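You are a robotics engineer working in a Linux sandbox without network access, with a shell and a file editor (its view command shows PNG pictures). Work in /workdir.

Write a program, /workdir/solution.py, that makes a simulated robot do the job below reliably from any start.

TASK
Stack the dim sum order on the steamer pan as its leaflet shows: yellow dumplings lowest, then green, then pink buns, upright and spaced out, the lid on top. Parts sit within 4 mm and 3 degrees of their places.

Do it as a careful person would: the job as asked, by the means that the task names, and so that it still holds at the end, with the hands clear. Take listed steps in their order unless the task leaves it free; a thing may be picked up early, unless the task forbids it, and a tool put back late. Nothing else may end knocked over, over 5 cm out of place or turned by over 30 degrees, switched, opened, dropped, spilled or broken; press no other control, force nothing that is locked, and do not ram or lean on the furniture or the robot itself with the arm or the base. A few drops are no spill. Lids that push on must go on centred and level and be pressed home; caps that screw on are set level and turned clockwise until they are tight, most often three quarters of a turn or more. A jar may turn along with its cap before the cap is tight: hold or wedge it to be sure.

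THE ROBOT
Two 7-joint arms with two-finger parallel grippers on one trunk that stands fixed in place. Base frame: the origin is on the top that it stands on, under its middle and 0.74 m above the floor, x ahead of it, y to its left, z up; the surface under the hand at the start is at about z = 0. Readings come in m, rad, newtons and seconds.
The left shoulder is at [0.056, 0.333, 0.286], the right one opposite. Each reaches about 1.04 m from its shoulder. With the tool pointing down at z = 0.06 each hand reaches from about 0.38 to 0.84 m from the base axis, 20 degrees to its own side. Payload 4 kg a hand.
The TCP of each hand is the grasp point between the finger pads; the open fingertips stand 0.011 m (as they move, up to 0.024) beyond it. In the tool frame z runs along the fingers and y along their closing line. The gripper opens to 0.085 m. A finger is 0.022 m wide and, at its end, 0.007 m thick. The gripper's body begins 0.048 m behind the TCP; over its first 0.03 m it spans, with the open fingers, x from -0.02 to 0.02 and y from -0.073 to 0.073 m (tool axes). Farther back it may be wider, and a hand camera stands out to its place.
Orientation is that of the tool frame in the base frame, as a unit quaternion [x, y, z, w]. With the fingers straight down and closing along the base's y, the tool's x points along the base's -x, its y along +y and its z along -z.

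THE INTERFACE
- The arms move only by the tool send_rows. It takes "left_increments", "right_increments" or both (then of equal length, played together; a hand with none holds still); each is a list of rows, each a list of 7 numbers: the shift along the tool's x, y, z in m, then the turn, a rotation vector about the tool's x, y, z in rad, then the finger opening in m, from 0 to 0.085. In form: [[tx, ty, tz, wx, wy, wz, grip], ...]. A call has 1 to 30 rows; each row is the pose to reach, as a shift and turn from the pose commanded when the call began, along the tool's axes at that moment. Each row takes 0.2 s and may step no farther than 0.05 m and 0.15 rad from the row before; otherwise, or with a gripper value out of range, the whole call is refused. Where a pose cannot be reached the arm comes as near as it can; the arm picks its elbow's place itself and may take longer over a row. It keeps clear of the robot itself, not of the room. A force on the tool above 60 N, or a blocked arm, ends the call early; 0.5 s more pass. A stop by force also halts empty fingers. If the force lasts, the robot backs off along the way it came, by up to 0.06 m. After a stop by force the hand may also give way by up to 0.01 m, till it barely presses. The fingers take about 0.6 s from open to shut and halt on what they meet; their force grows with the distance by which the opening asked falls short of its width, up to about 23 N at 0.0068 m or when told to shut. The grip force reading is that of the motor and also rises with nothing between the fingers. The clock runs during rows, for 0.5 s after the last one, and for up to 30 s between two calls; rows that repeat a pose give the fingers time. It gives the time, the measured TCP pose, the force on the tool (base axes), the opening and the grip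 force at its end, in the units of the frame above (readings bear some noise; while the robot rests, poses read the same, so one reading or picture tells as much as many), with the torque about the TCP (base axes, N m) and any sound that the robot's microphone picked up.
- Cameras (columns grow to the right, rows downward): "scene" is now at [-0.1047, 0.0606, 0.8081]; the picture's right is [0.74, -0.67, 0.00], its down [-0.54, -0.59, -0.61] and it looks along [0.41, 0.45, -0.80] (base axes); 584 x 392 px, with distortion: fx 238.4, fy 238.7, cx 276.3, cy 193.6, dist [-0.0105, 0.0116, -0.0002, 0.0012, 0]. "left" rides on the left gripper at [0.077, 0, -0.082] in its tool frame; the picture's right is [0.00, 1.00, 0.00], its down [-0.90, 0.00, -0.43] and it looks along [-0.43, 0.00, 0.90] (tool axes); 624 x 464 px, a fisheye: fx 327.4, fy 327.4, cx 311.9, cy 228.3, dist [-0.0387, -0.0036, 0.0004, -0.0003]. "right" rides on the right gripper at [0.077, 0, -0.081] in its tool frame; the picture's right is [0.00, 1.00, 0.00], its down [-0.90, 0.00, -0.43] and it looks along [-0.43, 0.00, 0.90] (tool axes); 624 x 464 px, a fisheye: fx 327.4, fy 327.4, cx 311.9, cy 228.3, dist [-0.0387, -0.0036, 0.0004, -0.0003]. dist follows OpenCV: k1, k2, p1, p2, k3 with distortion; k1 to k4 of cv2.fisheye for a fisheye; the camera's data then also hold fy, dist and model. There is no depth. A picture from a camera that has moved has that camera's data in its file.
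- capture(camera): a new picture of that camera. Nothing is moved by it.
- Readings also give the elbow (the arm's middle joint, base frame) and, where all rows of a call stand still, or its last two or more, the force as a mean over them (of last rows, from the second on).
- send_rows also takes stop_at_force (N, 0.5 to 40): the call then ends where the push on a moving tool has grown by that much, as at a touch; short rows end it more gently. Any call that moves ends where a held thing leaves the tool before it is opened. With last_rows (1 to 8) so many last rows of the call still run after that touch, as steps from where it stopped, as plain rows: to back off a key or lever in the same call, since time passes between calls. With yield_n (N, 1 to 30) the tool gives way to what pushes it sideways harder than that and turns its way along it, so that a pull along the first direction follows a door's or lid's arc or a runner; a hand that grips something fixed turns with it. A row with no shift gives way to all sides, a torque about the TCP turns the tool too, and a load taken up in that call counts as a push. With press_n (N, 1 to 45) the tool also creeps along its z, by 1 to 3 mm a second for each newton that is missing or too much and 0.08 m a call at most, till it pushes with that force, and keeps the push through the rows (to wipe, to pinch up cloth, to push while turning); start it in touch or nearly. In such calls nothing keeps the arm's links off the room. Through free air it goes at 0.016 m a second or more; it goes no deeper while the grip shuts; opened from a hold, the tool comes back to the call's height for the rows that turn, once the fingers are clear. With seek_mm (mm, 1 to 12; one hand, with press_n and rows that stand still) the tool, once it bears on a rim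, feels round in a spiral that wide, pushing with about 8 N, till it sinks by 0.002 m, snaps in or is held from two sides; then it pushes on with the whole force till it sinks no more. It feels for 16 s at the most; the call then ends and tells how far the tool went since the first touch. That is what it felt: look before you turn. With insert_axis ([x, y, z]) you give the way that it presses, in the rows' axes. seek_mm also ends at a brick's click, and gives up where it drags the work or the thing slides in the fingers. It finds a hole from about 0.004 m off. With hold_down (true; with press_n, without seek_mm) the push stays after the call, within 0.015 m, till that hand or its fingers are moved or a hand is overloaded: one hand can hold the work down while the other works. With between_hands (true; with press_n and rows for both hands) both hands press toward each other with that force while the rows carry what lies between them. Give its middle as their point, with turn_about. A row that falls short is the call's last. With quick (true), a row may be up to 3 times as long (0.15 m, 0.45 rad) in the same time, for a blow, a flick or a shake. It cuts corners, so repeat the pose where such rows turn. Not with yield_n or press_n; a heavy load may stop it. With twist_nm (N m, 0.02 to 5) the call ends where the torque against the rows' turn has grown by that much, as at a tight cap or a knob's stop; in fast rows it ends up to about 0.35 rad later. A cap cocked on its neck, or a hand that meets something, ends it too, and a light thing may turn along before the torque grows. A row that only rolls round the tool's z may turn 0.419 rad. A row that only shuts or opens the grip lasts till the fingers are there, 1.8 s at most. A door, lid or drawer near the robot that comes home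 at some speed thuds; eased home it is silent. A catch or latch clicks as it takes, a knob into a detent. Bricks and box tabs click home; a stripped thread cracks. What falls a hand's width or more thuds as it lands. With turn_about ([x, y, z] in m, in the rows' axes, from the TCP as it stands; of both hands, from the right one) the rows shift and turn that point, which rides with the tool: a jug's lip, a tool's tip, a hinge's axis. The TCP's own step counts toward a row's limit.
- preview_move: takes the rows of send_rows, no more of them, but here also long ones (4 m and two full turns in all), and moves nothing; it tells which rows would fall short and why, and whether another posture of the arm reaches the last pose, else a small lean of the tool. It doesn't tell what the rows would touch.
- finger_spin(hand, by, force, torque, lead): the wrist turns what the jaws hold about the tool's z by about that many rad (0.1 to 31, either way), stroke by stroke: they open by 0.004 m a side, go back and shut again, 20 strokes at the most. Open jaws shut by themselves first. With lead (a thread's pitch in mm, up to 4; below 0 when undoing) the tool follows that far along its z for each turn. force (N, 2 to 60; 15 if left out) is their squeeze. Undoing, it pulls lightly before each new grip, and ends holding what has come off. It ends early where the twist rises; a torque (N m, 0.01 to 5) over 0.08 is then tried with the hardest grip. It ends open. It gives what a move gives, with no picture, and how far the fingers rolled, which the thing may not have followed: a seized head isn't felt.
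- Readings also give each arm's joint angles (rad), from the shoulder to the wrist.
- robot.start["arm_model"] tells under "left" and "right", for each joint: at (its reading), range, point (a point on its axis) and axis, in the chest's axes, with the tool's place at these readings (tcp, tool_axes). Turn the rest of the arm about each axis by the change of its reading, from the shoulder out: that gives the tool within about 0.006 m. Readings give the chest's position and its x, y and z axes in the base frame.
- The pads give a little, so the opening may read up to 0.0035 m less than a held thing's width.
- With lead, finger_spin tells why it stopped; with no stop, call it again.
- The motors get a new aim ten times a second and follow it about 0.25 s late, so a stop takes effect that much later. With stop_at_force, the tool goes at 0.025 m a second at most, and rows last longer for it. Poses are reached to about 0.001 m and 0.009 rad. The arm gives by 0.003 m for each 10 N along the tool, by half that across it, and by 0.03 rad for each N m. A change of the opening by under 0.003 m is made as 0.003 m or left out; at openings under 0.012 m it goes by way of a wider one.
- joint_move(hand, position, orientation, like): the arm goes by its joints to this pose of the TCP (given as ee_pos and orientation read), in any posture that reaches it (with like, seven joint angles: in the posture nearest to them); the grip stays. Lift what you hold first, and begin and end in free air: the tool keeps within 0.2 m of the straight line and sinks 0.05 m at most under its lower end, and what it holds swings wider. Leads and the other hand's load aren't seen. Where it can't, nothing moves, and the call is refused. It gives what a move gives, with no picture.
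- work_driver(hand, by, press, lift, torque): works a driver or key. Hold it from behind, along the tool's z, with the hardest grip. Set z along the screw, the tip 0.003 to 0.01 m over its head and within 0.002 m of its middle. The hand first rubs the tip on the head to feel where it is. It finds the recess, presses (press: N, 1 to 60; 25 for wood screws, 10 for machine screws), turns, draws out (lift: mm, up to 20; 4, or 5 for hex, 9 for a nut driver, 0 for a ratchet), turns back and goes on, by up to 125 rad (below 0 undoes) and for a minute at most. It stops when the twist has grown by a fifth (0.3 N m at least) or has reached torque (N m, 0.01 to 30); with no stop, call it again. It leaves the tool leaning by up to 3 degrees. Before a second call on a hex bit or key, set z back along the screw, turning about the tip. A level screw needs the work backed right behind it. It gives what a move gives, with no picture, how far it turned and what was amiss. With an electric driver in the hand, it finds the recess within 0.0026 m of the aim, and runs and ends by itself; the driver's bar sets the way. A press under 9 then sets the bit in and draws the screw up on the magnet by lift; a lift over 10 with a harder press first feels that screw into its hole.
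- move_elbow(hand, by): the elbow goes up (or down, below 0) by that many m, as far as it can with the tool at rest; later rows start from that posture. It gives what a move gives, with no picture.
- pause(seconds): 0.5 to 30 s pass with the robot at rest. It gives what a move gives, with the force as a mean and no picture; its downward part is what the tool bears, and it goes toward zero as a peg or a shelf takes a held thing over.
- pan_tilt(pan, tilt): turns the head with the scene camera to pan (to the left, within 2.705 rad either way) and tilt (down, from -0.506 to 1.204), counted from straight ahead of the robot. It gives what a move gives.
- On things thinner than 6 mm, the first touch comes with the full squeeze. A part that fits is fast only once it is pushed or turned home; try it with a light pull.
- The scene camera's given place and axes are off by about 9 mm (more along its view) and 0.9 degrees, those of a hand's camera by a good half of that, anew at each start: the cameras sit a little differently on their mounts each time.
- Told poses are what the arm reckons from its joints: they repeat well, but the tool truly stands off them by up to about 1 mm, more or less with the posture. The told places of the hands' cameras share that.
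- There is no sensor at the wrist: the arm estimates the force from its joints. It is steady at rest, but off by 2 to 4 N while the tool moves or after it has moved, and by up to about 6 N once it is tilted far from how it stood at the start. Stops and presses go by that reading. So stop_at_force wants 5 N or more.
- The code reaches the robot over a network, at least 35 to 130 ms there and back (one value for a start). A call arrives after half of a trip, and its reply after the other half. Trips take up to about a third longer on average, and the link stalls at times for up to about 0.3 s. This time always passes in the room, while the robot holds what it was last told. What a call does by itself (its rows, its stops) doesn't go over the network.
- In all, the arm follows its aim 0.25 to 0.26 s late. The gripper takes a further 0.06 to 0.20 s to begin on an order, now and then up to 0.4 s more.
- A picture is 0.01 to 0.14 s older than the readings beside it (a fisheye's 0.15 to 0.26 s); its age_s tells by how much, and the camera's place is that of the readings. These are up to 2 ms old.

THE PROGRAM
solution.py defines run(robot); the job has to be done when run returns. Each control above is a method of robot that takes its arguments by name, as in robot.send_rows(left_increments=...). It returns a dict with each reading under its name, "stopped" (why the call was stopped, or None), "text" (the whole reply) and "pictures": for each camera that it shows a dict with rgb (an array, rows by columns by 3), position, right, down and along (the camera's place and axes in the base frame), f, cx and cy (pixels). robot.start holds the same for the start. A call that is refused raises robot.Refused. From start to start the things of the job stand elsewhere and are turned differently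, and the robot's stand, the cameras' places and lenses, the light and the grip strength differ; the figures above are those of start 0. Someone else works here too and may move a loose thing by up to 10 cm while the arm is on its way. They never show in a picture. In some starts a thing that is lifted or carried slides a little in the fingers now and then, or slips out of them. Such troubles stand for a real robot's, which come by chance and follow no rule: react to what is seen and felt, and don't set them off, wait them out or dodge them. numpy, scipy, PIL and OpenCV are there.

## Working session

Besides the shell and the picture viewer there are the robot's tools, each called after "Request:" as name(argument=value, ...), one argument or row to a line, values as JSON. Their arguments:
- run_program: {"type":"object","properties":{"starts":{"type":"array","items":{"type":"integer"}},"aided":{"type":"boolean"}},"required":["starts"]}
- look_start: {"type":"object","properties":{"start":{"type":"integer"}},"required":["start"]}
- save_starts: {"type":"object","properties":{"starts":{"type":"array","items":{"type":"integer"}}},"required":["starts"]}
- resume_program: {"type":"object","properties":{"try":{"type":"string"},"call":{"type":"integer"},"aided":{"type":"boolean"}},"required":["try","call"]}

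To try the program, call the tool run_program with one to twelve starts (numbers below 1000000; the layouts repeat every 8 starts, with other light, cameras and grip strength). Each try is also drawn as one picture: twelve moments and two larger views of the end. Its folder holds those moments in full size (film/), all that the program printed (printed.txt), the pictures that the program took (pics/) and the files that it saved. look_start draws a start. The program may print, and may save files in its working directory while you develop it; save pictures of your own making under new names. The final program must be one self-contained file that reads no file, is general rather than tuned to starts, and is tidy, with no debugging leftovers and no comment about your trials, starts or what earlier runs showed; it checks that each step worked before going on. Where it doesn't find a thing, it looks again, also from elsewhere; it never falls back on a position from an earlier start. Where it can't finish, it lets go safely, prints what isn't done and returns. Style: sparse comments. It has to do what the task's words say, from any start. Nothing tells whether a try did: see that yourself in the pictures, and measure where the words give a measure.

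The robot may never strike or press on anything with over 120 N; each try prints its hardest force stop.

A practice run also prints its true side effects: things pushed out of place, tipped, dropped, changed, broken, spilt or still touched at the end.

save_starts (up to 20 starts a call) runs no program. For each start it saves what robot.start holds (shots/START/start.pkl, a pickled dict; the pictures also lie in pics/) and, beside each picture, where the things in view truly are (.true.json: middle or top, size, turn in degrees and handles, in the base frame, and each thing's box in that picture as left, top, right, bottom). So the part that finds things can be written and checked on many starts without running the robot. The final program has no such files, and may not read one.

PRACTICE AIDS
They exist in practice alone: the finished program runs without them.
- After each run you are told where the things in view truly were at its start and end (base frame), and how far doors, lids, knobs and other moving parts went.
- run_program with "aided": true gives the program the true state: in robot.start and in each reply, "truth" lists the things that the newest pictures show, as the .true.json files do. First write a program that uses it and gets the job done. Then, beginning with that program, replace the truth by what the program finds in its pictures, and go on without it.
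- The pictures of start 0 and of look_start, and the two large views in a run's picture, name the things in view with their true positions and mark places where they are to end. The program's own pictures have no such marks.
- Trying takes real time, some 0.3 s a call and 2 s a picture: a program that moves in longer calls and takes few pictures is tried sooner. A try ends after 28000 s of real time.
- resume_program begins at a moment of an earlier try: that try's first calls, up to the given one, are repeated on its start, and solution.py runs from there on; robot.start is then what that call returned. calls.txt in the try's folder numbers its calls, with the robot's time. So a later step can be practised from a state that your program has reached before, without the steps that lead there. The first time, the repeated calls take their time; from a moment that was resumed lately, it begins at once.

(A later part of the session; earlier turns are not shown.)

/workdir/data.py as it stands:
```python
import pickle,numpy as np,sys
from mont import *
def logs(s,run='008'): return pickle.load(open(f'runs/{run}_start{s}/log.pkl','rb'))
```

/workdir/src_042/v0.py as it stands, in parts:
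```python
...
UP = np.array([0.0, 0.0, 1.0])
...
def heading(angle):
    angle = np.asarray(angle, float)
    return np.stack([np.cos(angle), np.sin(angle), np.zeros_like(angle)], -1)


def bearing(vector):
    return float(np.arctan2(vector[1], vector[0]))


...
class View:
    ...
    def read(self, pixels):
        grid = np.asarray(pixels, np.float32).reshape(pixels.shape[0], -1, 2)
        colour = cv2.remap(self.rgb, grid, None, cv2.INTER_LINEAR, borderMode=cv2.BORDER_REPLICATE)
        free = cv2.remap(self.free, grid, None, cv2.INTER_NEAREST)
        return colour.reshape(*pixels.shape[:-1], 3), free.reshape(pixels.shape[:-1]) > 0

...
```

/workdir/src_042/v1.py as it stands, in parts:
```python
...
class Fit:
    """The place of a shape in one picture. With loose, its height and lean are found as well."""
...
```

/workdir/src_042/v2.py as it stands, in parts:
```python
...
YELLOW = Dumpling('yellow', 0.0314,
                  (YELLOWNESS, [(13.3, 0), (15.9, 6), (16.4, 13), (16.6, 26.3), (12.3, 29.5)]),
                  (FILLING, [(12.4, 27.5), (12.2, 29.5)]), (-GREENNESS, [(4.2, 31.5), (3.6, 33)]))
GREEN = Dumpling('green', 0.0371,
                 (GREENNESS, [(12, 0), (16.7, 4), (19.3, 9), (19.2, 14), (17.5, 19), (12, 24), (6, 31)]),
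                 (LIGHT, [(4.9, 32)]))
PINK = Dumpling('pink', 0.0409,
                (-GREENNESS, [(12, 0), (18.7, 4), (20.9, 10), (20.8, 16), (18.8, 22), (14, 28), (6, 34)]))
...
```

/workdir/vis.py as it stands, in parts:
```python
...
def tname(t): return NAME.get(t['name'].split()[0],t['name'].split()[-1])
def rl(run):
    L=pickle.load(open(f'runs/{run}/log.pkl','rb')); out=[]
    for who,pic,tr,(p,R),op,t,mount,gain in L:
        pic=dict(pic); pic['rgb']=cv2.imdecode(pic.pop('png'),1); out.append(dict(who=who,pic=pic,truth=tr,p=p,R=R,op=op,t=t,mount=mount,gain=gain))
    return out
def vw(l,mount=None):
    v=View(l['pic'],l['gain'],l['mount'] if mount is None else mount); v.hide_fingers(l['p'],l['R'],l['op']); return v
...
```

```bash
cd /workdir; cat src/v0.py src/v1.py src/v2.py src/v3.py
```

```text
import cv2
import numpy as np
from scipy.ndimage import gaussian_filter1d, map_coordinates
from scipy.optimize import least_squares
from scipy.spatial.transform import Rotation

UP = np.array([0.0, 0.0, 1.0])


def wrap(angle, period=2 * np.pi):
    return (angle + period / 2) % period - period / 2


def heading(angle):
    angle = np.asarray(angle, float)
    return np.stack([np.cos(angle), np.sin(angle), np.zeros_like(angle)], -1)


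def bearing(vector):
    return float(np.arctan2(vector[1], vector[0]))


def flat(a, b):
    return float(np.hypot(a[0] - b[0], a[1] - b[1]))


def at(point, z):
    return np.array([point[0], point[1], z], float)


def turn(vector):
    return Rotation.from_rotvec(vector).as_matrix()


class View:
    """A picture, with its camera's model and the part of it that the gripper leaves free."""

    def __init__(self, picture, gain=None, mount=None):
        self.picture = picture
        rgb = np.asarray(picture['rgb'], np.float32)
        self.gain = self.grey_balance(rgb) if gain is None else gain
        self.rgb = np.minimum(rgb * self.gain, 255 * self.gain.min()).astype(np.float32)
        self.fisheye = picture.get('model') == 'fisheye'
        self.dist = np.array([*picture.get('dist', []), 0, 0, 0, 0, 0], float)
        self.focal = np.array([picture['f'], picture.get('fy', picture['f'])])
        self.middle = np.array([picture['cx'], picture['cy']])
        self.free = np.ones(rgb.shape[:2], np.uint8)
        if self.fisheye:
            v, u = np.indices(self.free.shape)
            self.free[np.hypot(u - self.middle[0], v - self.middle[1]) > 0.97 * self.focal[0]] = 0
        self.set_mount(np.zeros(6) if mount is None else mount)

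    @staticmethod
    def grey_balance(rgb):
        pixels = cv2.blur(rgb, (5, 5))[::4, ::4].reshape(-1, 3)
        pixels = pixels[(pixels.min(1) > 45) & (pixels.max(1) < 240)]
        gain = np.ones(3, np.float32)
        for spread in (0.3, 0.15, 0.08):
            scaled = pixels * gain
            grey = pixels[np.ptp(scaled, axis=1) < spread * scaled.max(1)]
            if len(grey) > 100:
                gain = np.median(grey.mean(1, keepdims=True) / grey, axis=0)
        return gain.astype(np.float32)

    def set_mount(self, mount):
        axes = np.column_stack([self.picture[k] for k in ('right', 'down', 'along')])
        self.position = np.asarray(self.picture['position']) + axes @ mount[:3]
        self.axes = axes @ turn(mount[3:])

    def project(self, points):
        x, y, z = np.moveaxis((points - self.position) @ self.axes, -1, 0)
        k = self.dist
        if self.fisheye:
            r = np.hypot(x, y) + 1e-12
            t = np.minimum(np.arctan2(r, z), 1.5)
            s = t * np.polyval([k[3], k[2], k[1], k[0], 1], t * t) / r
            u, v = x * s, y * s
        else:
            x, y = x / np.maximum(z, 1e-3), y / np.maximum(z, 1e-3)
            q = np.minimum(x * x + y * y, 4)
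            s = np.polyval([k[4], k[1], k[0], 1], q)
            u = x * s + 2 * k[2] * x * y + k[3] * (q + 2 * x * x)
            v = y * s + 2 * k[3] * x * y + k[2] * (q + 2 * y * y)
        return np.stack([u, v], -1) * self.focal + self.middle

    def rays(self, pixels):
        m = (np.asarray(pixels, float) - self.middle) / self.focal
        r = np.linalg.norm(m, axis=-1, keepdims=True) + 1e-12
        k = self.dist
        terms = [k[3], k[2], k[1], k[0], 1] if self.fisheye else [k[4], k[1], k[0], 1]
        t = r
        for _ in range(6):
            t = r / np.polyval(terms, t * t)
        t = t if self.fisheye else np.arctan(t)
        return np.concatenate([m / r * np.sin(t), np.cos(t)], -1) @ self.axes.T

    def on_plane(self, pixels, z):
        ray = self.rays(pixels)
        return self.position + ray * (z - self.position[2]) / np.minimum(ray[..., 2:], -1e-3)

    def read(self, pixels):
        grid = np.asarray(pixels, np.float32).reshape(pixels.shape[0], -1, 2)
        colour = cv2.remap(self.rgb, grid, None, cv2.INTER_LINEAR, borderMode=cv2.BORDER_REPLICATE)
        free = cv2.remap(self.free, grid, None, cv2.INTER_NEAREST)
        return colour.reshape(*pixels.shape[:-1], 3), free.reshape(pixels.shape[:-1]) > 0

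    def sample(self, points):
        return self.read(self.project(points))

    def plan(self, centre, half, step):
        """The picture as seen from above on the level of centre: rows run along y, columns along x."""
        ticks = np.arange(-round(half / step), round(half / step) + 1) * step
        points = centre + np.stack([*np.meshgrid(ticks, ticks), np.zeros((len(ticks),) * 2)], -1)
        return (points, *self.sample(points))

    def hide_fingers(self, position, axes, opening):
        gap = opening / 2
        tip = 0.025 - 0.012 * (opening / 0.085) ** 2
        for side in (1, -1):
            for sections in (((tip, gap, gap + 0.008, 0.012), (tip - 0.04, gap, gap + 0.015, 0.013)),
                             ((tip - 0.04, gap, gap + 0.02, 0.015), (-0.055, gap / 2, 0.05 + gap / 2, 0.02))):
                corners = [[x, side * y, z] for z, inner, outer, width in sections
                           for x in (-width, width) for y in np.linspace(inner, outer, 4)]
                pixels = self.project(position + np.array(corners) @ axes.T).astype(np.int32)
                cv2.fillConvexPoly(self.free, cv2.convexHull(pixels), 0)
        self.free = cv2.erode(self.free, np.ones((7, 7), np.uint8))

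    def hide_part(self, part):
        ring = (part.shape.radius + 0.002) * heading(np.linspace(0, 2 * np.pi, 48))
        local = np.concatenate([ring, ring - part.shape.below * UP])
        pixels = self.project(part.centre + local @ part.axes.T).astype(np.int32)
        cv2.fillConvexPoly(self.free, cv2.convexHull(pixels), 0)


# Weights of red, green and blue that fall across an edge, from the thing to what is behind it.
LIGHT = np.array([0.5, 0.5, 0.0])
BAMBOO = np.array([[1.0, 0.0, -0.75], LIGHT])
YELLOWNESS = np.array([0.3, 0.3, -1.0])
GREENNESS = np.array([-0.625, 1.0, -0.375])
FILLING = np.array([0.2, -0.9, 0.8])


class Rim:
    """A round part that reaches below and above its rim, with the rim's edges (radius, rise, channel, sign)."""

    def __init__(self, name, below, above, *circles):
        self.name, self.below, self.above, self.circles = name, below, above, circles
        self.radius = circles[0][0]

    def contours(self, view, centre, axes):
        out = heading(np.linspace(0, 2 * np.pi, 120, endpoint=False))
        for radius, rise, channel, sign in self.circles:
            local = radius * out + rise * UP
            points = centre + local @ axes.T
            tangent = view.project(points + 1e-3 * np.cross(UP, out) @ axes.T) - view.project(points)
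            yield local, sign * tangent[:, ::-1] * [-1, 1] / np.linalg.norm(tangent, axis=1, keepdims=True), channel


class Dumpling:
    """A round body of this least width: its outline, then its top marks, each a channel and a profile (r, z in mm)."""

    def __init__(self, name, width, *bodies):
        self.name, self.width = name, width
        out = heading(np.linspace(0, 2 * np.pi, 72, endpoint=False))
        self.bodies = [(channel, np.concatenate([r * out + z * UP for r, z in profile]) / 1000)
                       for channel, profile in bodies]
        self.radius, _, self.height = self.bodies[0][1].max(0)
        self.middle = 0.45 * self.height

    def contours(self, view, centre, axes):
        for channel, skin in self.bodies:
            count = 48 if skin.max(0)[0] > 0.01 else 20
            normal = heading(np.linspace(0, 2 * np.pi, count, endpoint=False))[:, :2]
            yield skin[np.argmax(normal @ view.project(centre + skin @ axes.T).T, axis=1)], normal, channel


class Plates:
    """A light thing made of flat plates, each given by its corners."""

    def __init__(self, *plates):
        self.plates = np.array(plates)
        self.radius, self.middle = np.abs(self.plates).max(), self.plates[..., 2].mean()

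    def contours(self, view, centre, axes):
        for corners in self.plates:
            local = np.linspace(corners, np.roll(corners, 1, 0), 16)[1:-1]
            tangent = np.gradient(view.project(centre + local @ axes.T), axis=0).reshape(-1, 2)
            side = np.sign(np.linalg.det(centre + corners[:3] @ axes.T - view.position))
            normal = side * tangent[:, ::-1] * [-1, 1] / np.linalg.norm(tangent, axis=1, keepdims=True)
            yield local.reshape(-1, 3), normal, LIGHT


def trace(view, shape, centre, axes, reach):
    """Edges near the shape's contours: model points, pixels, normals, and how many points lay in view."""
    found, visible, total = [], [], 0
    for index, (local, normal, channel) in enumerate(shape.contours(view, centre, axes)):
        points = centre + local @ axes.T
        pixels = view.project(points)
        span = np.maximum(reach * view.focal[0] / np.linalg.norm(points - view.position, axis=1), 2.0)
        steps = np.arange(-np.ceil(span.max()) - 3, np.ceil(span.max()) + 3.1, 0.5)
        colour, free = view.read(pixels[:, None] + steps[:, None] * normal[:, None])
        level = colour.max(2).mean(1, keepdims=True) + 30
        fall = (-2 * gaussian_filter1d(colour @ np.atleast_2d(channel).T, 2.0, axis=1, order=1)).max(2) / level
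        near = np.abs(steps) <= span[:, None]
        peak = (fall >= np.roll(fall, 1, 1)) & (fall > np.roll(fall, -1, 1)) & near & free
        score = np.where(peak, np.minimum(fall, 0.06) * (1 - 0.5 * np.abs(steps) / span[:, None]), 0)
        rows, best = np.arange(len(points)), np.clip(score.argmax(1), 1, len(steps) - 2)
        a, b, c = (fall[rows, best + i] for i in (-1, 0, 1))
        offset = steps[best] + 0.25 * (a - c) / np.minimum(a - 2 * b + c, -1e-9)
        seen = free[:, np.abs(steps) <= 2].all(1)
        good = seen & peak[rows, best] & (b > 0.008)
        found.append(np.column_stack([local, pixels + offset[:, None] * normal, normal, 0 * b + index])[good])
        visible.append(seen.sum())
        total += len(seen)
    return np.concatenate(found), np.array(visible), total


def misfit(view, edges, centre, axes):
    return np.sum((view.project(centre + edges[:, :3] @ axes.T) - edges[:, 3:5]) * edges[:, 5:7], axis=1)


class Fit:
    """The place of a shape in one picture. With loose, its height and lean are found as well."""

    def __init__(self, view, shape, centre, reaches=(0.004, 0.002, 0.0012), axes=np.eye(3), loose=False):
        self.view, self.shape, self.centre, self.axes = view, shape, np.array(centre, float), axes
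        self.support = self.marks = self.visible = 0.0
        start = np.zeros(5 if loose else 3 if isinstance(shape, Rim) else 2)
        self.height, self.stiffness = centre[2], 0.02 if loose else 1.0
        for reach in reaches:
            self.edges, visible, total = trace(view, shape, self.centre, self.axes, reach)
            if len(self.edges) < 12:
                self.support = self.marks = 0.0
                return
            scale = view.focal[0] / np.linalg.norm(self.centre - view.position)
            x = least_squares(self.residual, start, loss='cauchy', f_scale=max(0.5, 0.3 * reach * scale),
                              xtol=1e-3, ftol=1e-4).x
            self.centre, self.axes = self.moved(x)
            close = np.abs(misfit(view, self.edges, self.centre, self.axes)) < max(1.0, 0.0009 * scale)
            self.support, self.visible = close.sum() / visible.sum(), visible.sum() / total
            self.marks = np.sum(close & (self.edges[:, 7] > 0)) / max(visible[1:].sum(), 10)
        self.edges = self.edges[close]
        if not loose:
            # A rim may look a little large or small; it is put back on its level along the line of sight.
            size = (self.height - view.position[2]) / (self.centre[2] - view.position[2])
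            self.centre = at(view.position + size * (self.centre - view.position), self.height)
            self.support *= abs(size - 1) < 0.05

    def moved(self, x):
        x = np.append(x, np.zeros(5 - len(x)))
        return self.centre + x[:3] / 1000, turn([x[3] / 100, x[4] / 100, 0]) @ self.axes

    def residual(self, x):
        centre, axes = self.moved(x)
        rise = np.full(100, 100 * self.stiffness * (centre[2] - self.height))
        return np.concatenate([misfit(self.view, self.edges, centre, axes), rise, 0.1 * x[2:]])


def fit_pose(views, shape, centre, axes, reaches):
    """A shape's pose from several pictures: the share of its contours that they show, its place and its axes."""
    def moved(x):
        turned = turn(x[3:] / 1000 / shape.radius) @ axes
        return centre + x[:3] / 1000 + shape.middle * (axes - turned)[:, 2], turned

    def residual(x):
        return np.concatenate([misfit(view, edges, *moved(x)) for view, edges in zip(views, found)] + [0.05 * x])

    for reach in reaches:
        found, visible, _ = zip(*(trace(view, shape, centre, axes, reach) for view in views))
        x = least_squares(residual, np.zeros(6), loss='cauchy', f_scale=400 * reach, xtol=1e-2, ftol=1e-3).x
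        close = np.exp(-(residual(x)[:-6] / (800 * reach)) ** 2).sum()
        centre, axes = moved(x)
    return close / max(np.sum(visible), 30 * len(views)), centre, axes


# Sizes in m. A part's place is the middle of its rim; a dumpling's is the middle of its foot.
BOARD_TOP, TRAY_FLOOR = 0.012, 0.016
NEST, SLATS_BELOW_RIM, WALL_RADIUS = 0.007, 0.044, 0.0701
PAN = Rim('pan', 0.040, 0.0, (0.0819, 0.0, LIGHT, 1), (0.0688, -0.001, LIGHT, -1))
BASKET = Rim('basket', 0.056, 0.0, (0.0753, -0.0024, BAMBOO, 1), (0.0678, 0.0, LIGHT, -1))
LID = Rim('lid', 0.0205, 0.040, (0.0765, 0.0, BAMBOO, 1))
YELLOW = Dumpling('yellow', 0.0314,
                  (YELLOWNESS, [(13.3, 0), (15.9, 6), (16.4, 13), (16.6, 26.3), (12.3, 29.5)]),
                  (FILLING, [(12.4, 27.5), (12.2, 29.5)]), (-GREENNESS, [(4.2, 31.5), (3.6, 33)]))
GREEN = Dumpling('green', 0.0371,
                 (GREENNESS, [(12, 0), (16.7, 4), (19.3, 9), (19.2, 14), (17.5, 19), (12, 24), (6, 31)]),
                 (LIGHT, [(4.9, 32)]))
PINK = Dumpling('pink', 0.0409,
                (-GREENNESS, [(12, 0), (18.7, 4), (20.9, 10), (20.8, 16), (18.8, 22), (14, 28), (6, 34)]))
ORDER = ((YELLOW, (45, 135, 225, 315)), (GREEN, (90, 210, 330)), (PINK, (90, 210, 330)))
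SLOT_RADIUS = 0.0343
WIDE = (0.012, 0.006, 0.003, 0.0012)


def annulus(inner, outer, step):
    n = int(np.ceil(outer / step))
    y, x = np.mgrid[-n:n + 1, -n:n + 1] * step
    r = np.hypot(x, y)
    weight = ((r >= inner) & (r <= outer)).astype(np.float32)
    return weight / weight.sum(), x / np.maximum(r, step), y / np.maximum(r, step)


def spread(image, kernel):
    return cv2.filter2D(image.astype(np.float32), -1, kernel.astype(np.float32), borderType=cv2.BORDER_CONSTANT)


def peaks(score, least, apart):
    score = score.copy()
    while score.max() > least:
        row, column = np.unravel_index(score.argmax(), score.shape)
        yield row, column, float(score[row, column])
        cv2.circle(score, (int(column), int(row)), int(apart), 0, -1)


def hues(colour):
    """Masks of the pixels that are tan or yellow, green and pink."""
    r, g, b = np.moveaxis(colour, -1, 0)
    level = colour.max(-1) + 10
    green, warm = colour @ GREENNESS / level, ((r + g) / 2 - b) / level
    is_green = (green > 0.12) & (g > 1.04 * r)
    is_pink = (green < -0.1) & (b > g - 0.02 * level) & (b > 0.3 * r)
    is_tan = (warm > 0.14) & (g > 0.55 * r) & ~is_green & ~is_pink
    return {name: mask & (level > 45) for name, mask in (('yellow', is_tan), ('green', is_green), ('pink', is_pink))}


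def roundness(colour, free, step, circles):
    """For each place in a plan, how much of these circles about it shows as an edge: 0 to 1."""
    level = cv2.GaussianBlur(colour.max(2), (0, 0), 3) + 30
    score = 0
    for radius, _, channel, sign in circles:
        image = cv2.GaussianBlur((colour @ np.atleast_2d(channel).mean(0)).astype(np.float32), (0, 0), 1)
        gy, gx = np.gradient(image) / level
        weight = free / (np.hypot(gx, gy) + 0.01)
        band, x, y = annulus(radius - 0.75 * step, radius + 0.75 * step, step)
        fall = -sign * (spread(gx * weight, band * x) + spread(gy * weight, band * y))
        score = score + fall / np.maximum(spread(free, band), 0.6) / len(circles)
    return score


def spot_rims(view, shape, around, half, least=0.4, step=0.002):
    """Rough places on the level of around where the picture shows this rim, best first."""
    points, colour, free = view.plan(around, half + 0.09, step)
    disc = annulus(0, 0.065, step)[0]
    tan = spread(hues(colour)['yellow'] & free, disc) / np.maximum(spread(free, disc), 0.1)
    score = roundness(colour, free, step, shape.circles) * (tan < 0.35 if shape is PAN else tan > 0.2)
    score *= np.abs(points - around).max(2) <= half
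    return [points[i, j] for i, j, _ in peaks(score, least, 0.06 / step)]


def grain(view, centre, axes, periods, angles):
    """Direction and strength of the stripes in a disc, given as periods at angles to that direction."""
    ticks = np.arange(-56, 57) * 0.001
    x, y = np.meshgrid(ticks, ticks)
    colour, free = view.sample(centre + np.stack([x, y, 0 * x], -1) @ axes.T)
    weight = (np.clip(1.5 - 1.5 * (x * x + y * y) / 0.056 ** 2, 0, 1) * free).astype(np.float32)
    image = np.log(colour @ np.array([0.25, 0.25, 0.5], np.float32) + 20)
    image -= cv2.GaussianBlur(image * weight, (0, 0), 7) / (cv2.GaussianBlur(weight, (0, 0), 7) + 1e-6)
    spectrum = np.abs(np.fft.fftshift(np.fft.fft2(image * weight, (512, 512)))) / max(weight.sum(), 1500)
    directions = np.arange(0, np.pi, 0.002)
    strength = 1
    for period, angle in zip(periods, angles):
        radii = 0.512 / period * np.array([0.96, 1, 1.04])[:, None, None]
        u, v = np.moveaxis(256 + radii * heading(directions + angle)[:, :2], -1, 0)
        strength = strength * np.sqrt(np.abs(map_coordinates(spectrum, [v, u], order=3).max(0)))
    return float(directions[strength.argmax()]), float(strength.max()), float(np.median(strength))


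def slats(fit):
    """Direction of a basket's slats, or None where it shows none."""
    angle, peak, usual = grain(fit.view, fit.centre - SLATS_BELOW_RIM * fit.axes[:, 2], fit.axes,
                               (0.016, 0.008), (np.pi / 2, np.pi / 2))
    return bearing(fit.axes @ heading(angle)) if peak > max(0.03, 4 * usual) else None


def handle(fit):
    """Direction of the lid's handle: that line of the weave along which the weave is hidden."""
    angle, peak, usual = grain(fit.view, fit.centre + 0.008 * fit.axes[:, 2], fit.axes,
                               (0.0147, 0.0147), (np.pi / 4, -np.pi / 4))
    if peak < max(0.008, 2.5 * usual):
        return None

    def weave(direction):
        along, across = heading(direction), heading(direction + np.pi / 2)
        local = (np.linspace(-0.026, 0.026, 53)[:, None, None] * along
                 + np.linspace(-0.0025, 0.0025, 5)[:, None] * across + 0.035 * UP)
        colour, free = fit.view.sample(fit.centre + local @ fit.axes.T)
        image = gaussian_filter1d(np.log(colour.sum(2) + colour[..., 2] + 60), 1.0, axis=0)
        ripple = (image - gaussian_filter1d(image, 5.0, axis=0))[free]
        return np.abs(ripple).mean() if ripple.size else 1.0

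    return bearing(fit.axes @ heading(min((angle, angle + np.pi / 2), key=weave)))


def spot_food(view, around, half, step=0.0015):
    """Rough places (kind, foot) of what looks like dumplings on the level of around."""
    points, colour, free = view.plan(around + 0.029 * UP, half, step)
    score = roundness(colour, free, step, [(0.0123, 0, FILLING, 1)])
    found = [(YELLOW, at(points[i, j], around[2])) for i, j, _ in peaks(score, 0.5, 0.02 / step)]
    points, colour, free = view.plan(around + 0.014 * UP, half, step)
    masks = hues(colour)
    for kind in (YELLOW, GREEN, PINK):
        mask = masks[kind.name] & free
        inside, outside = annulus(0, 0.9 * kind.radius, step)[0], annulus(0.026, 0.031, step)[0]
        score = (spread(mask, inside) / np.maximum(spread(free, inside), 0.6)
                 - spread(mask, outside) / np.maximum(spread(free, outside), 0.3))
        if kind is not YELLOW:
            edge = roundness(colour, free, step, [(kind.radius, 0, kind.bodies[0][0], 1)])
            score = np.maximum(score, edge * (spread(mask, inside) > 0.1))
        found += [(kind, at(points[i, j], around[2]))
                  for i, j, _ in peaks(cv2.GaussianBlur(score, (0, 0), 1), 0.45, 0.027 / step)]
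    return found


class Thing:
    """A part or dumpling as last seen."""

    def __init__(self, shape, centre, yaw=0.0, axes=np.eye(3), fit=None):
        self.shape, self.centre, self.yaw, self.axes = shape, np.array(centre, float), yaw, axes
        self.fit = fit

    def solid(self):
        """The thing as an upright tube: x, y, inner radius, outer radius, top."""
        if isinstance(self.shape, Dumpling):
            return [*self.centre[:2], -1, self.shape.radius, self.centre[2] + self.shape.height]
        return [*self.centre[:2], -1, self.shape.radius + 0.001, self.centre[2] + self.shape.above]


def measure_part(view, shape, guess, loose=False, axes=np.eye(3), reaches=(0.005, 0.0025, 0.0012), least=0.55):
    fit = Fit(view, shape, guess, reaches, axes, loose)
    if fit.support < least or fit.visible < (0.2 if flat(view.position, guess) < 0.12 else 0.35):
        return None
    yaw = {BASKET: slats, LID: handle}.get(shape, lambda _: 0.0)(fit)
    return None if yaw is None else Thing(shape, fit.centre, yaw, fit.axes, fit=fit)


def find_parts(view, around, half, shapes=(PAN, BASKET, LID)):
    """The pan, baskets and lid that stand on the board."""
    found = []
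    for shape in shapes:
        for guess in spot_rims(view, shape, at(around, BOARD_TOP + shape.below), half, 0.45):
            thing = measure_part(view, shape, guess, least=0.8 if shape is LID else 0.5)
            if thing and all(flat(thing.centre, other.centre) > 0.1 for other in found):
                found.append(thing)
    return found


def find_food(view, around, half, guesses=(), least=0.6):
    """The dumplings that stand upright on the level of around."""
    found = []
    for kind, guess in [*guesses, *spot_food(view, around, half)]:
        fit = Fit(view, kind, guess, (0.005, 0.003, 0.0015))
        coloured = hues(view.plan(fit.centre + kind.middle * UP, 0.011, 0.002)[1])[kind.name].mean() > 0.4
        good = coloured and fit.visible > 0.55 and fit.support > least and (kind is PINK or fit.marks > 0.5)
        if good and all(flat(fit.centre, other.centre) > 0.02 for other in found):
            found.append(Thing(kind, fit.centre, fit=fit))
    return found


def calibrate(views):
    """How the camera sits off its told place, from rims that several pictures share."""
    mount = np.zeros(6)
    fits = [thing.fit for view in views for thing in find_parts(view, view.position, 0.3)]
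    for reaches in ((0.004, 0.002), (0.002, 0.0012), None):
        marks, seen = [], []
        for fit in fits:
            same = [i for i, m in enumerate(marks) if m.shape is fit.shape and flat(m.centre, fit.centre) < 0.05]
            seen.append(same[0] if same else len(marks))
            marks += [] if same else [fit]

        def residual(x):
            errors = []
            for fit, i in zip(fits, seen):
                fit.view.set_mount(x[:6])
                errors.append(misfit(fit.view, fit.edges, at(x[6 + 2 * i:], fit.centre[2]), np.eye(3)))
            return np.concatenate(errors + [np.tile(x[:6] / 0.012, 200)])

        if len(fits) < len(marks) + 3:
            return None
        x = np.concatenate([mount] + [m.centre[:2] for m in marks])
        x = least_squares(residual, x, loss='cauchy', f_scale=1.0, x_scale=0.001, ftol=1e-5).x
        mount, error = x[:6], np.median(np.abs(residual(x)[:-1200]))
        if reaches:
            fits = [Fit(fit.view, fit.shape, at(x[6 + 2 * i:], fit.centre[2]), reaches) for fit, i in zip(fits, seen)]
            fits = [fit for fit in fits if fit.support > 0.6]
    return mount if error < 0.7 else None


# The leaflet's stand when it lies on its face: the corners of its panel, seen from the middle of its raised edge.
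PANEL = np.array([[0.2, -0.21, -0.167], [0.2, 0.21, -0.167], [-0.097, 0.21, -0.167], [-0.097, -0.21, -0.167]])
STAND = Plates(PANEL, [[0, -0.21, 0], [0, 0.21, 0], *PANEL[2:]])
EDGE_HEIGHT = BOARD_TOP + BASKET.below + 0.004 - PANEL[0, 2]


def edge_map(views, around, half, step):
    """Edges on the level of around as complex numbers, at twice the angle of their normals, and where it is seen."""
    total = weights = 0
    for view in views:
        points, colour, free = view.plan(around, half, step)
        image = np.log(colour + 40)
        gy, gx = np.gradient(cv2.GaussianBlur(image, (0, 0), 0.8) - cv2.GaussianBlur(image, (0, 0), 2.5), axis=(0, 1))
        edge = ((gx + 1j * gy) ** 2).mean(2)
        rays = points - view.position
        weight = free * (rays[..., 2] / np.linalg.norm(rays, axis=2)) ** 8
        total, weights = total + weight * edge / (np.abs(edge) + 0.025 ** 2), weights + weight
    return points, total / (weights + 0.01), weights > 0.05


def under(image, corners, step):
    """The image's mean under a line or polygon, for each place of that figure's origin."""
    size = int(np.abs(corners[:, :2]).max() / step) + 2
    kernel = np.zeros((2 * size + 1,) * 2, np.float32)
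    cv2.fillPoly(kernel, [np.round(size + corners[:, :2] / step).astype(np.int32)], 1)
    return spread(image, kernel / kernel.sum())


def find_stand(views, around, step=0.004):
    """The middle of the raised edge, and the axes, of a stand that has fallen onto the parts."""
    points, low, _ = edge_map(views, at(around, EDGE_HEIGHT + PANEL[0, 2]), 0.6, step)
    points, high, _ = edge_map(views, at(around, EDGE_HEIGHT), 0.6, step)
    found = []
    for yaw in np.radians(np.arange(0, 360, 2)):
        corners, score = PANEL @ turn(yaw * UP).T, 1
        lines = [(low, corners[[i - 1, i]]) for i in range(4)] + [(high, corners[:2] - corners[:2].mean(0))]
        for edges, line in lines:
            across = -np.real(edges * np.exp(-2j * bearing(line[1] - line[0])))
            score = score * np.maximum(under(cv2.GaussianBlur(across, (0, 0), 1), line, step), 0) ** 0.2
        found.append((score.max(), points[np.unravel_index(score.argmax(), score.shape)], yaw))
    score, edge, yaw = max(found, key=lambda each: each[0])
    return (edge, turn(yaw * UP)) if score > 0.33 else None


def fit_stand(views, edge, axes):
    """The pose of a stand that has come down from this one, level or with its heavy side on the top."""
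    fits = [fit_pose(views, STAND, edge - 0.2 * lean * UP, axes @ turn([roll, -lean, 0]), (0.03, 0.02, 0.012, 0.005))
            for lean, roll in ((0, 0), (0.12, 0), (0.24, 0), (0.12, 0.15), (0.12, -0.15))]
    return max(fits, key=lambda fit: fit[0])[1:]


def berths(views, foot, taken, step=0.004):
    """Ways (cost, raised edge, direction) to lay the stand on the bare top around the arm's foot."""
    points, edges, seen = edge_map(views, at(foot, 0), 0.8, step)
    bare = (cv2.GaussianBlur(np.abs(edges), (0, 0), 1) < 0.3) & seen
    for centre, radius in taken:
        bare &= np.linalg.norm(points - at(centre, 0), axis=2) > radius
    room = step * cv2.distanceTransform(bare.astype(np.uint8), cv2.DIST_L2, 5)
    areas = cv2.connectedComponents((room > 0.015).astype(np.uint8))[1]
    room *= np.isin(areas, areas[(np.linalg.norm(points - at(foot, 0), axis=2) < 0.15) & (areas > 0)])
    for yaw in np.radians(np.arange(0, 360, 5)):
        ease = under(1 - np.exp(-room / 0.015), PANEL @ turn(yaw * UP).T, step)
        for i, j, value in peaks(ease, 0.92, 0.05 / step):
            yield 200 * (1 - value), at(points[i, j], 0.004 - PANEL[0, 2]), yaw
```

```bash
cd /workdir; cat src/dbg.py; cat src/fallen.py; cat gr.py; ls runs | tail -12
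```

```text
import pickle, traceback, time as _time
LOG=[]; TR={}
def _name(t): return {'pork':'yellow','chive':'green','peach':'pink'}.get(t['name'].split()[0],t['name'].split()[-1])
def _r(x,k=1000,n=1): return np.round(np.array(x,float)*k,n).tolist()
def _truth(state,name,p):
    c=[t for t in state.get('truth') or [] if _name(t)==name]
    if not c: return None
    off={'basket':.028,'lid':-.0095,'pan':.02}
    P=lambda t:np.array(t['centre'])+UP*off.get(name,-t['size'][2]/2)
    t=min(c,key=lambda t:np.linalg.norm(P(t)-p))
    return 'true-est %s yaw %s tilt %s'%(_r(P(t)-p),t['yaw'],t['tilt'])
def _wrap(cls,name,fn):
    old=getattr(cls,name)
    def new(self,*a,**k):
        r=old(self,*a,**k); fn(self,r,*a,**k); return r
    setattr(cls,name,new)
OUT=[]
def _p(self,*a): OUT.append(' '.join(map(str,('%6.1f'%self.state['time_s'],*a))))
def _view(self,v):
    import sys
    who=sys._getframe(2).f_code.co_name+'/'+sys._getframe(3).f_code.co_name
    pic={k:x for k,x in v.picture.items() if k!='rgb'}; pic['png']=cv2.imencode('.png',np.asarray(v.picture['rgb']))[1]
    LOG.append((who,pic,self.state.get('truth'),(self.position,self.axes),self.reading('opening'),self.state['time_s'],self.mount,self.gain))
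_wrap(Arm,'view',_view)
def _send(self,r,rows,**k):
    hi=self.posture(self.position,self.axes)[1]; d=np.linalg.norm(hi-self.reading('elbow')); TR['elbow']=max(TR.get('elbow',0),d); TR['calls']=TR.get('calls',0)+1
    if 'seq' in TR: TR['seq'].append('%.1f%s'%(self.reading('opening')*1e3,'!' if r or self.reading('grip_force')>4 else ''))
    if r and 'changed' not in r and not ('held thing' in r and not any(rows[0][:6])): _p(self,'STOP',r[:70],'rows',len(rows),'grip',_r(self.grip),_r(self.reading('opening')))
    if 'short' in self.state['text'] or 'fell' in self.state['text']: _p(self,'SHORT',[l for l in self.state['text'].split('\n') if 'short' in l or 'fell' in l][0][:200])
    snd=[l for l in self.state['text'].split('\n') if 'sound' in l.lower() or 'thud' in l]
    if snd: _p(self,'SOUND',snd[0][:120])
_wrap(Arm,'send',_send)
_re=Arm.raise_elbow
def _raise(self):
    d=lambda:np.linalg.norm(self.posture(self.position,self.axes)[1]-self.reading('elbow'))
    a,t,p=d(),self.state['time_s'],self.position; _re(self)
    if a>.07 and (d()>.07 or a>.13 or np.linalg.norm(p-self.position)>.002): _p(self,'elbow',self.side,_r([a,d()],n=0),'dt %.1f'%(self.state['time_s']-t),'shift',_r(self.position-p),_r(self.reading('joint angles'),1,2))
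Arm.raise_elbow=_raise
_wrap(Arm,'unwind',lambda s,r:_p(s,'UNWIND',s.side,_r(s.reading('joint angles'),1,2)))
_wrap(Job,'tune_camera',lambda s,r,*a:_p(s,'mount',s.arm.side,_r(s.arm.mount),len(s.loose)))
_wrap(Job,'survey',lambda s,r:_p(s,'survey dir %.1f'%np.degrees(s.direction),'pan',_r(s.stack[0].centre),len(s.loose),'pics',len(LOG)))
_wrap(Job,'pick_part',lambda s,r,p:r is None and _p(s,'pick failed',p.shape.name))
_wrap(Job,'stack_part',lambda s,r,sh:_p(s,'STACKED',sh.name,_r(s.stack[-1].centre-s.stack[0].centre),'%.1f'%np.degrees(wrap(s.stack[-1].yaw-s.direction,np.pi)),_truth(s.state,sh.name,s.stack[-1].centre)))
_wrap(Arm,'touch',lambda s,r,p,f,*a:f<10 and s.position[2]-p[2]>.0015 and _p(s,'touch',r,_r(s.position-p),s.reading('contact_force')))
_mp=measure_part
def measure_part(view,shape,guess,loose=False,*a,**k):
    r=_mp(view,shape,guess,loose,*a,**k)
    if loose and (r is None or np.linalg.norm(r.centre-guess)>.0045 or r.axes[2,2]<.9986): _p(TR['job'],'  loose',shape.name,r and (_r(r.centre-guess),_r(r.axes[:2,2],57.3),round(float(np.degrees(r.yaw)%180),1),'s%.2f'%r.fit.support),r and _truth(TR['job'].state,shape.name,r.centre))
    return r
_wrap(Job,'move_dumpling',lambda s,r,f,an,ins:(r!='set' or f in ins) and _p(s,f.shape.name,r,'from',_r(f.centre,n=0),'tilt %.2f'%np.arccos(min(1,-s.arm.axes[2,2])),'stray' if f in ins else ''))
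_ts=Arm.take_softly
def _take(s,w):
    TR['seq']=[]; _ts(s,w); seq=TR.pop('seq'); ts=[t for t in s.state.get('truth') or [] if _name(t) in ('yellow','green','pink')]; tw=None
    if ts: t=min(ts,key=lambda t:np.linalg.norm(t['centre']-s.position)); tw={'y':33,'g':39,'p':43}[_name(t)[0]]*np.cos(wrap(np.radians(t['yaw'])-bearing(s.axes[:,1]),np.pi/5))
    _p(s,'  GRIP felt %.1f'%(w*1e3),'true',tw and '%.1f'%tw,' '.join(seq))
Arm.take_softly=_take
_ho=Job.holds
def _holds(s,view,kind,grip,*a):
    r=_ho(s,view,kind,grip,*a); t=_truth(s.state,kind.name,s.arm.position+s.arm.axes@grip[0])
    if not r or (t and (max(map(abs,eval(t[9:t.index(']')+1])))>2.2 or int(t.split()[-1])>3)): _p(s,'   holds',r,t,'op',_r(s.arm.reading('opening')-kind.width))
    return r
Job.holds=_holds
def _fill(s,r,kind,angles):
    fs=find_food(View_last[0],s.stack[-1].centre-SLATS_BELOW_RIM*UP,.07)
    _p(s,'filled',kind.name,[round(min([flat(f.centre,x) for f in fs]+[.099])*1e3,1) for x in s.slots(angles)],[_truth(s.state,kind.name,x)[9:].split(' yaw')[0] for x in s.slots(angles)] if s.state.get('truth') else '')
View_last=[None]
_wrap(Job,'look_at_stack',lambda s,r,*a:View_last.__setitem__(0,r[0]))
_wrap(Job,'fill',_fill)
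_ji=Job.__init__
def _init(s,robot): _ji(s,robot); TR['job']=s
Job.__init__=_init
_run=run
def run(robot):
    try: _run(robot)
    except Exception: print(traceback.format_exc()[-900:])
    open('notes.txt','w').write('\n'.join(OUT)+'\n'); print('end t',TR['job'].state['time_s'],'calls',TR.get('calls'),'pics',len(LOG),'elbow %.3f'%TR.get('elbow',0))
    pickle.dump(LOG,open('log.pkl','wb'))


def spot_fallen(view, kind, around, half, step=0.002):
    """Rough middles, on the level of around, of round patches of this dumpling's colour, best first."""
    points, colour, free = view.plan(around, half, step)
    hue = colour @ kind.bodies[0][0] / (colour.max(2) + 30)
    disc, ring = annulus(0, 0.013, step)[0], annulus(0.022, 0.028, step)[0]
    inner, outer = (spread(hue * free, k) / np.maximum(spread(free, k), 0.3) for k in (disc, ring))
    score = (inner - outer) * (spread(hues(colour)[kind.name] & free, disc) > 0.5) * (inner > 0.13 * (kind is YELLOW))
    return [points[i, j] for i, j, _ in peaks(cv2.GaussianBlur(score, (0, 0), 1), 0.05, 0.028 / step)]


def fit_fallen(views, kind, middle, axes, reaches):
    """Fits a dumpling's middle and axes to several pictures; gives the share of its contours that they show, too."""
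    def moved(x):
        turned = axes @ turn([x[3] / 20, x[4] / 20, 0])
        return middle + x[:3] / 1000 - kind.middle * turned[:, 2], turned

    def residual(x):
        foot, turned = moved(x)
        return np.concatenate([misfit(view, edges, foot, turned) for view, edges in zip(views, found)] + [0.05 * x])

    for reach in reaches:
        found, visible, _ = zip(*(trace(view, kind, *moved(np.zeros(5)), reach) for view in views))
        x = least_squares(residual, np.zeros(5), loss='cauchy', f_scale=400 * reach, xtol=1e-2, ftol=1e-3).x
        score = np.exp(-residual(x)[:-5] ** 2 / 1.5).sum() / max(sum(count[0] for count in visible), 30 * len(views))
        middle, axes = middle + x[:3] / 1000, moved(x)[1]
    return score, middle, axes


def find_fallen(views, kind, guess):
    """The dumpling near guess, however it lies, from pictures of several sides; None if they show none."""
    planes = [(0.02 * np.eye(3), guess)]
    for view in views:
        for spot in sorted(spot_fallen(view, kind, guess, 0.06), key=lambda spot: flat(spot, guess))[:1]:
            ray = (spot - view.position) / np.linalg.norm(spot - view.position)
            planes += [(np.eye(3) - np.outer(ray, ray), spot)] if flat(spot, guess) < 0.025 else []
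    middle = np.linalg.solve(sum(m for m, _ in planes), sum(m @ point for m, point in planes))
    leans = [np.zeros(3)] + [tilt * way for tilt in (0.8, 1.6, 2.4) for way in heading(np.arange(8) * np.pi / 4)]
    fits = sorted((fit_fallen(views, kind, middle, turn(lean), (0.007, 0.003)) for lean in leans), key=lambda f: -f[0])
    score, middle, axes = max((fit_fallen(views, kind, *fit[1:], (0.003, 0.002, 0.0015)) for fit in fits[:6]),
                              key=lambda fit: fit[0] + 0.05 * (fit[2][2, 2] > 0.97))
    return Thing(kind, middle - kind.middle * axes[:, 2], axes=axes, fit=score) if score > 0.2 else None


import glob,sys,re,numpy as np
G=[]
for r in sys.argv[1:]:
  for f in sorted(glob.glob(f'runs/{r}_*/notes.txt')):
    for l in open(f):
        w=l.split()
        if 'GRIP' in l:
            seq=[float(x.strip('!')) for x in w[6:]]; felt=float(w[3]); true=float(w[5]) if w[5]!='None' else felt
            G.append((felt-true,true-seq[-1],len(seq)))
            if '!' in l or true-seq[-1]<.7 or len(seq)>6: print(f[5:-10],l.strip())
        elif not re.search('mount|survey|STACKED|filled',l): print(f[5:-10],l.strip()[:170])
G=np.array(G); print(len(G),'felt err',G[:,0].mean().round(2),G[:,0].std().round(2),'compression',G[:,1].mean().round(2),G[:,1].std().round(2),G[:,1].min().round(1),G[:,1].max().round(1),'calls',G[:,2].mean().round(1))
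040_start77
040_start8
041_start69
042_start69
042_start79
042_start80
042_start81
042_start83
042_start84
042_start85
042_start86
042_start87
```

```bash
cd /workdir; python3 gr.py 042; cat vis.py; cat runs/042_start81/notes.txt | cut -c1-220
```

```text
042_start69 116.4 touch False [-0.4, 0.7, 1.6] [-2.0, 0.7, -1.3]
042_start79 211.5   GRIP felt 32.4 true 31.4 38.4 33.4 30.8
042_start79 243.1   loose basket ([-0.0, -2.1, -10.0], [1.0, 1.8], 35.5, 's0.96') true-est [0.8, 0.2, 3.1] yaw 34.0 tilt 0
042_start79 280.7   GRIP felt 38.2 true 37.4 44.5 39.1 36.9
042_start80 194.2   GRIP felt 32.0 true 31.5 38.5 33.1 31.0
042_start81 19.4 elbow left [220.0, 58.0] dt 2.3 shift [0.0, -0.1, -0.1] [-0.52, 0.19, -0.97, 1.57, 0.16, 1.46, 2.69]
042_start81 220.9    holds True true-est [0.1, 3.1, 0.6] yaw 134.0 tilt 0 op -1.5
042_start81 225.5    holds True true-est [0.9, 3.2, -0.1] yaw 119.0 tilt 0 op -1.5
042_start81 227.1    holds True true-est [0.5, 3.3, 0.4] yaw 118.0 tilt 0 op -1.5
042_start81 263.4 yellow set from [451.0, -18.0, 57.0] tilt 0.15 stray
042_start81 273.0 yellow moved from [544.0, 232.0, 16.0] tilt 0.01
042_start81 273.8 yellow moved from [544.0, 233.0, 16.0] tilt 0.01
042_start81 354.7   GRIP felt 38.3 true 37.1 44.5 39.3 36.9
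042_start81 570.7    holds True true-est [0.3, 2.5, -0.1] yaw 83.0 tilt 1 op -2.2
042_start81 576.4    holds True true-est [-0.5, 2.4, 0.0] yaw 120.0 tilt 0 op -2.2
042_start81 577.9    holds True true-est [-0.1, 2.8, 0.5] yaw 120.0 tilt 1 op -2.2
042_start83 181.4   GRIP felt 32.2 true 31.5 38.4 33.6 30.8
042_start85 329.0   GRIP felt 32.2 true 31.5 38.4 33.2 30.8
042_start85 363.0   loose basket ([0.4, -3.5, -3.4], [-0.7, 2.2], 80.5, 's0.92') true-est [0.3, 2.6, 3.7] yaw 79.0 tilt 0
042_start86 191.9   GRIP felt 31.4 true 31.4 38.8 32.0 30.4!
042_start86 193.8    holds False true-est [-1.3, 3.1, -49.7] yaw -178.0 tilt 0 op -1.0
042_start86 193.8 yellow missed from [606.0, 723.0, 16.0] tilt 0.15
042_start86 268.0   loose basket ([0.1, -2.8, -3.8], [0.1, 2.0], 81.8, 's0.94') true-est [0.5, 2.3, 2.7] yaw 80.0 tilt 1
042_start86 381.4 STOP stopped in row 15 (left hand): the held thing left the tool; the comma rows 15 grip 37.1 36.9
042_start87 9.4 elbow left [136.0, 55.0] dt 1.9 shift [-0.1, 0.0, 0.1] [-0.19, 0.34, -0.56, 1.36, 0.18, 1.49, 2.79]
042_start87 210.1   GRIP felt 32.0 true 31.5 38.4 33.3 30.9
042_start87 353.3 green set from [510.0, -43.0, 106.0] tilt 0.15 stray
93 felt err 0.26 0.33 compression 1.48 0.41 0.2 2.3 calls 3.0
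for f in ('v0','v1','v2','v3'): exec(open(f'src/{f}.py').read())
from data import *
import time
np.set_printoptions(precision=4,suppress=True,linewidth=170)
def mk(l,gain=None,mount=None):
    tag,c,tr,(p,R),op=l
    v=View(c,gain,mount); v.hide_fingers(p,R,op); return v
NAME={'pork':'yellow','chive':'green','peach':'pink'}
def tname(t): return NAME.get(t['name'].split()[0],t['name'].split()[-1])
def rl(run):
    L=pickle.load(open(f'runs/{run}/log.pkl','rb')); out=[]
    for who,pic,tr,(p,R),op,t,mount,gain in L:
        pic=dict(pic); pic['rgb']=cv2.imdecode(pic.pop('png'),1); out.append(dict(who=who,pic=pic,truth=tr,p=p,R=R,op=op,t=t,mount=mount,gain=gain))
    return out
def vw(l,mount=None):
    v=View(l['pic'],l['gain'],l['mount'] if mount is None else mount); v.hide_fingers(l['p'],l['R'],l['op']); return v
def show(L,idx,n=4,sc=.75,name='v/a.png'): mont([lab(L[i]['pic']['rgb'],'%d %s %.0f'%(i,L[i]['who'],L[i]['t'])) for i in idx],n,name,sc)
  19.4 elbow left [220.0, 58.0] dt 2.3 shift [0.0, -0.1, -0.1] [-0.52, 0.19, -0.97, 1.57, 0.16, 1.46, 2.69]
  80.3 mount left [1.7, 5.6, -13.8, -1.4, 0.2, -1.5] 15
 104.5 survey dir 33.1 pan [443.8, -54.6, 52.0] 14 pics 17
 140.5 STACKED basket [1.4, 0.2, 49.0] -0.2 true-est [0.9, 0.3, -0.0] yaw 33.0 tilt 0
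 156.4   GRIP felt 32.2 true 31.5 38.7 32.8 29.9
 187.5   GRIP felt 33.0 true 33.0 31.2
 219.0   GRIP felt 31.4 true 31.5 38.5 32.5 29.9
 220.9    holds True true-est [0.1, 3.1, 0.6] yaw 134.0 tilt 0 op -1.5
 225.5    holds True true-est [0.9, 3.2, -0.1] yaw 119.0 tilt 0 op -1.5
 227.1    holds True true-est [0.5, 3.3, 0.4] yaw 118.0 tilt 0 op -1.5
 251.8   GRIP felt 31.4 true 31.4 38.5 32.5 29.9
 263.4 yellow set from [451.0, -18.0, 57.0] tilt 0.15 stray
 273.0 yellow moved from [544.0, 232.0, 16.0] tilt 0.01 
 273.8 yellow moved from [544.0, 233.0, 16.0] tilt 0.01 
 287.4   GRIP felt 32.6 true 31.7 38.5 33.3 30.7
 303.8 filled yellow [0.5, 0.9, 0.5, 0.7] ['[0.5, 1.1, -0.0]', '[-0.9, 0.6, -0.0]', '[0.6, 1.2, -0.0]', '[-0.0, 0.7, -0.0]']
 340.8 STACKED basket [-1.7, 0.7, 98.0] 0.0 true-est [0.0, 0.9, -0.0] yaw 33.0 tilt 0
 354.7   GRIP felt 38.3 true 37.1 44.5 39.3 36.9
 387.3   GRIP felt 37.8 true 37.9 44.5 38.5 35.6
 422.8   GRIP felt 38.6 true 38.2 44.5 39.3 36.9
 442.3 filled green [0.6, 1.2, 1.8] ['[-0.1, 1.7, 0.5]', '[0.6, 1.0, 0.5]', '[-1.1, 0.6, 0.5]']
 477.5 STACKED basket [-0.9, 1.2, 147.0] -0.3 true-est [0.2, 0.3, 0.0] yaw 33.0 tilt 0
 495.1   GRIP felt 42.9 true 42.6 48.4 44.5 48.4 43.2 40.8
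 531.4   GRIP felt 41.3 true 40.9 48.4 42.4 39.5
 568.7   GRIP felt 40.9 true 41.0 48.4 42.4 46.3 41.1 38.7
 570.7    holds True true-est [0.3, 2.5, -0.1] yaw 83.0 tilt 1 op -2.2
 576.4    holds True true-est [-0.5, 2.4, 0.0] yaw 120.0 tilt 0 op -2.2
 577.9    holds True true-est [-0.1, 2.8, 0.5] yaw 120.0 tilt 1 op -2.2
 587.9 filled pink [1.2, 1.0, 1.9] ['[-0.4, 2.4, 0.5]', '[0.3, 1.7, 0.5]', '[-1.4, 2.3, 0.5]']
 625.9 STACKED lid [-1.5, -0.8, 160.5] 0.3 true-est [0.8, 1.3, -0.0] yaw 33.0 tilt 0
```

```bash
cd /workdir; cat > t50.py <<'E'
exec(open('vis.py').read())
import sys,glob
K={'yellow':YELLOW,'green':GREEN,'pink':PINK}
R_=[]
for run in sorted(glob.glob('runs/042_*')):
  L=rl(run[5:])
  for i,l in enumerate(L):
    if l['who'].startswith('feel_width') and L[i-1]['who'].startswith('move_dump'):
        out=[]; row=[]
        for j in range(i-2,i+3):
            m=L[j]; ts=[t for t in m['truth'] if tname(t) in K]
            t=min(ts,key=lambda t:np.linalg.norm(np.array(t['centre'])-L[i]['p']*[1,1,0]-[0,0,t['centre'][2]]))
            kind=K[tname(t)]; foot=np.array(t['centre'])-UP*t['size'][2]/2
            if j==i-2: f0=foot
            R=L[i]['R']; yaw=bearing(R[:,0]); F=np.stack([heading(yaw),heading(yaw-np.pi/2)],1)
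            fit=Fit(vw(m),kind,foot+[.001,-.001,0],(0.005,0.003,0.0015))
            row+= [*((foot-f0)@F*1e3),*((fit.centre-foot)@F*1e3)]
        R_.append(row)
        if abs(row[16])>1.3: print(run[5:],kind.name,'%.0f'%l['t'],np.round(row,1).reshape(-1,4).tolist())
R_=np.array(R_); print(R_.mean(0).round(2).reshape(-1,4)); print(R_.std(0).round(2).reshape(-1,4))
E
python3 t50.py
```

```text
042_start79 green 276 [[0.0, 0.0, -1.1, -0.3], [0.0, 0.0, -1.2, -0.5], [0.1, 2.2, -0.6, -0.5], [-0.1, -2.2, -0.6, -0.5], [-1.4, -0.4, 0.1, -0.6]]
042_start79 pink 413 [[0.0, 0.0, 1.0, -1.3], [0.0, 0.0, 1.1, -1.2], [0.7, 2.1, 1.2, -1.8], [0.7, -2.1, 1.3, -0.9], [1.4, -0.0, 0.7, -1.3]]
042_start81 yellow 283 [[0.0, 0.0, 0.0, 0.7], [0.0, 0.0, 0.8, 0.5], [-0.7, 2.1, 1.8, 0.7], [-0.7, -2.1, 1.6, 0.8], [-1.4, -0.0, 1.3, 0.8]]
042_start83 yellow 144 [[0.0, 0.0, 0.7, 0.5], [0.0, 0.0, 0.6, 0.1], [0.0, 2.0, -0.0, 0.7], [1.0, -1.0, -0.5, -0.0], [2.0, -0.0, -1.1, 0.5]]
042_start83 green 281 [[0.0, 0.0, -0.2, -0.5], [0.0, 0.0, -0.4, -0.2], [-0.4, 2.2, -0.2, -0.2], [-0.4, -2.8, 0.0, 0.8], [1.4, -0.2, -0.4, 0.4]]
042_start83 green 356 [[0.0, 0.0, -0.2, -0.3], [0.0, 0.0, 0.5, -0.3], [-0.8, 0.6, 1.1, 1.0], [-0.6, -0.8, 1.2, -0.3], [-2.0, -1.0, 0.8, -0.1]]
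042_start83 pink 462 [[0.0, 0.0, -0.1, -0.2], [0.0, 0.0, 0.4, -0.4], [0.5, 1.9, 0.0, 0.0], [0.5, -2.2, -0.2, 0.6], [1.9, -0.5, -1.0, 0.9]]
042_start84 green 372 [[0.0, 0.0, 0.2, 0.2], [0.0, 0.0, 0.4, 0.1], [-0.2, 1.4, 1.2, 0.2], [1.0, -2.0, -0.0, 0.5], [1.4, 0.2, -0.2, 0.0]]
042_start85 green 434 [[0.0, 0.0, 0.1, 1.0], [0.0, 0.0, 0.3, 1.0], [-0.0, 2.8, 0.7, 0.7], [-0.7, -2.1, 0.7, 1.3], [-1.4, 1.4, 0.4, 0.5]]
042_start85 pink 611 [[0.0, 0.0, 0.1, 0.1], [0.0, 0.0, 0.7, 0.8], [-0.6, 0.8, 1.4, 0.7], [-0.2, -1.4, 1.1, 1.2], [-1.4, 0.2, 0.9, 0.4]]
042_start86 yellow 234 [[0.0, 0.0, -0.8, -0.2], [0.0, 0.0, -0.4, -0.1], [-0.2, 3.2, -0.4, -0.4], [0.8, -1.9, -1.3, 0.1], [1.3, -0.5, -0.7, 0.0]]
042_start86 pink 529 [[0.0, 0.0, 0.8, 0.8], [0.0, 0.0, 1.1, 0.5], [-0.2, 2.2, 1.1, 1.5], [0.5, -1.3, 0.6, 1.1], [1.3, 0.5, 1.0, 1.0]]
[[ 0.    0.    0.11  0.19]
 [ 0.    0.    0.21  0.16]
 [-0.06  2.23  0.45  0.07]
 [ 0.02 -1.64  0.45  0.12]
 [ 0.    0.13  0.21  0.12]]
[[0.   0.   0.73 0.71]
 [0.   0.   0.76 0.65]
 [0.49 0.8  0.91 0.63]
 [0.54 1.2  0.99 0.69]
 [0.81 0.68 0.81 0.62]]
```

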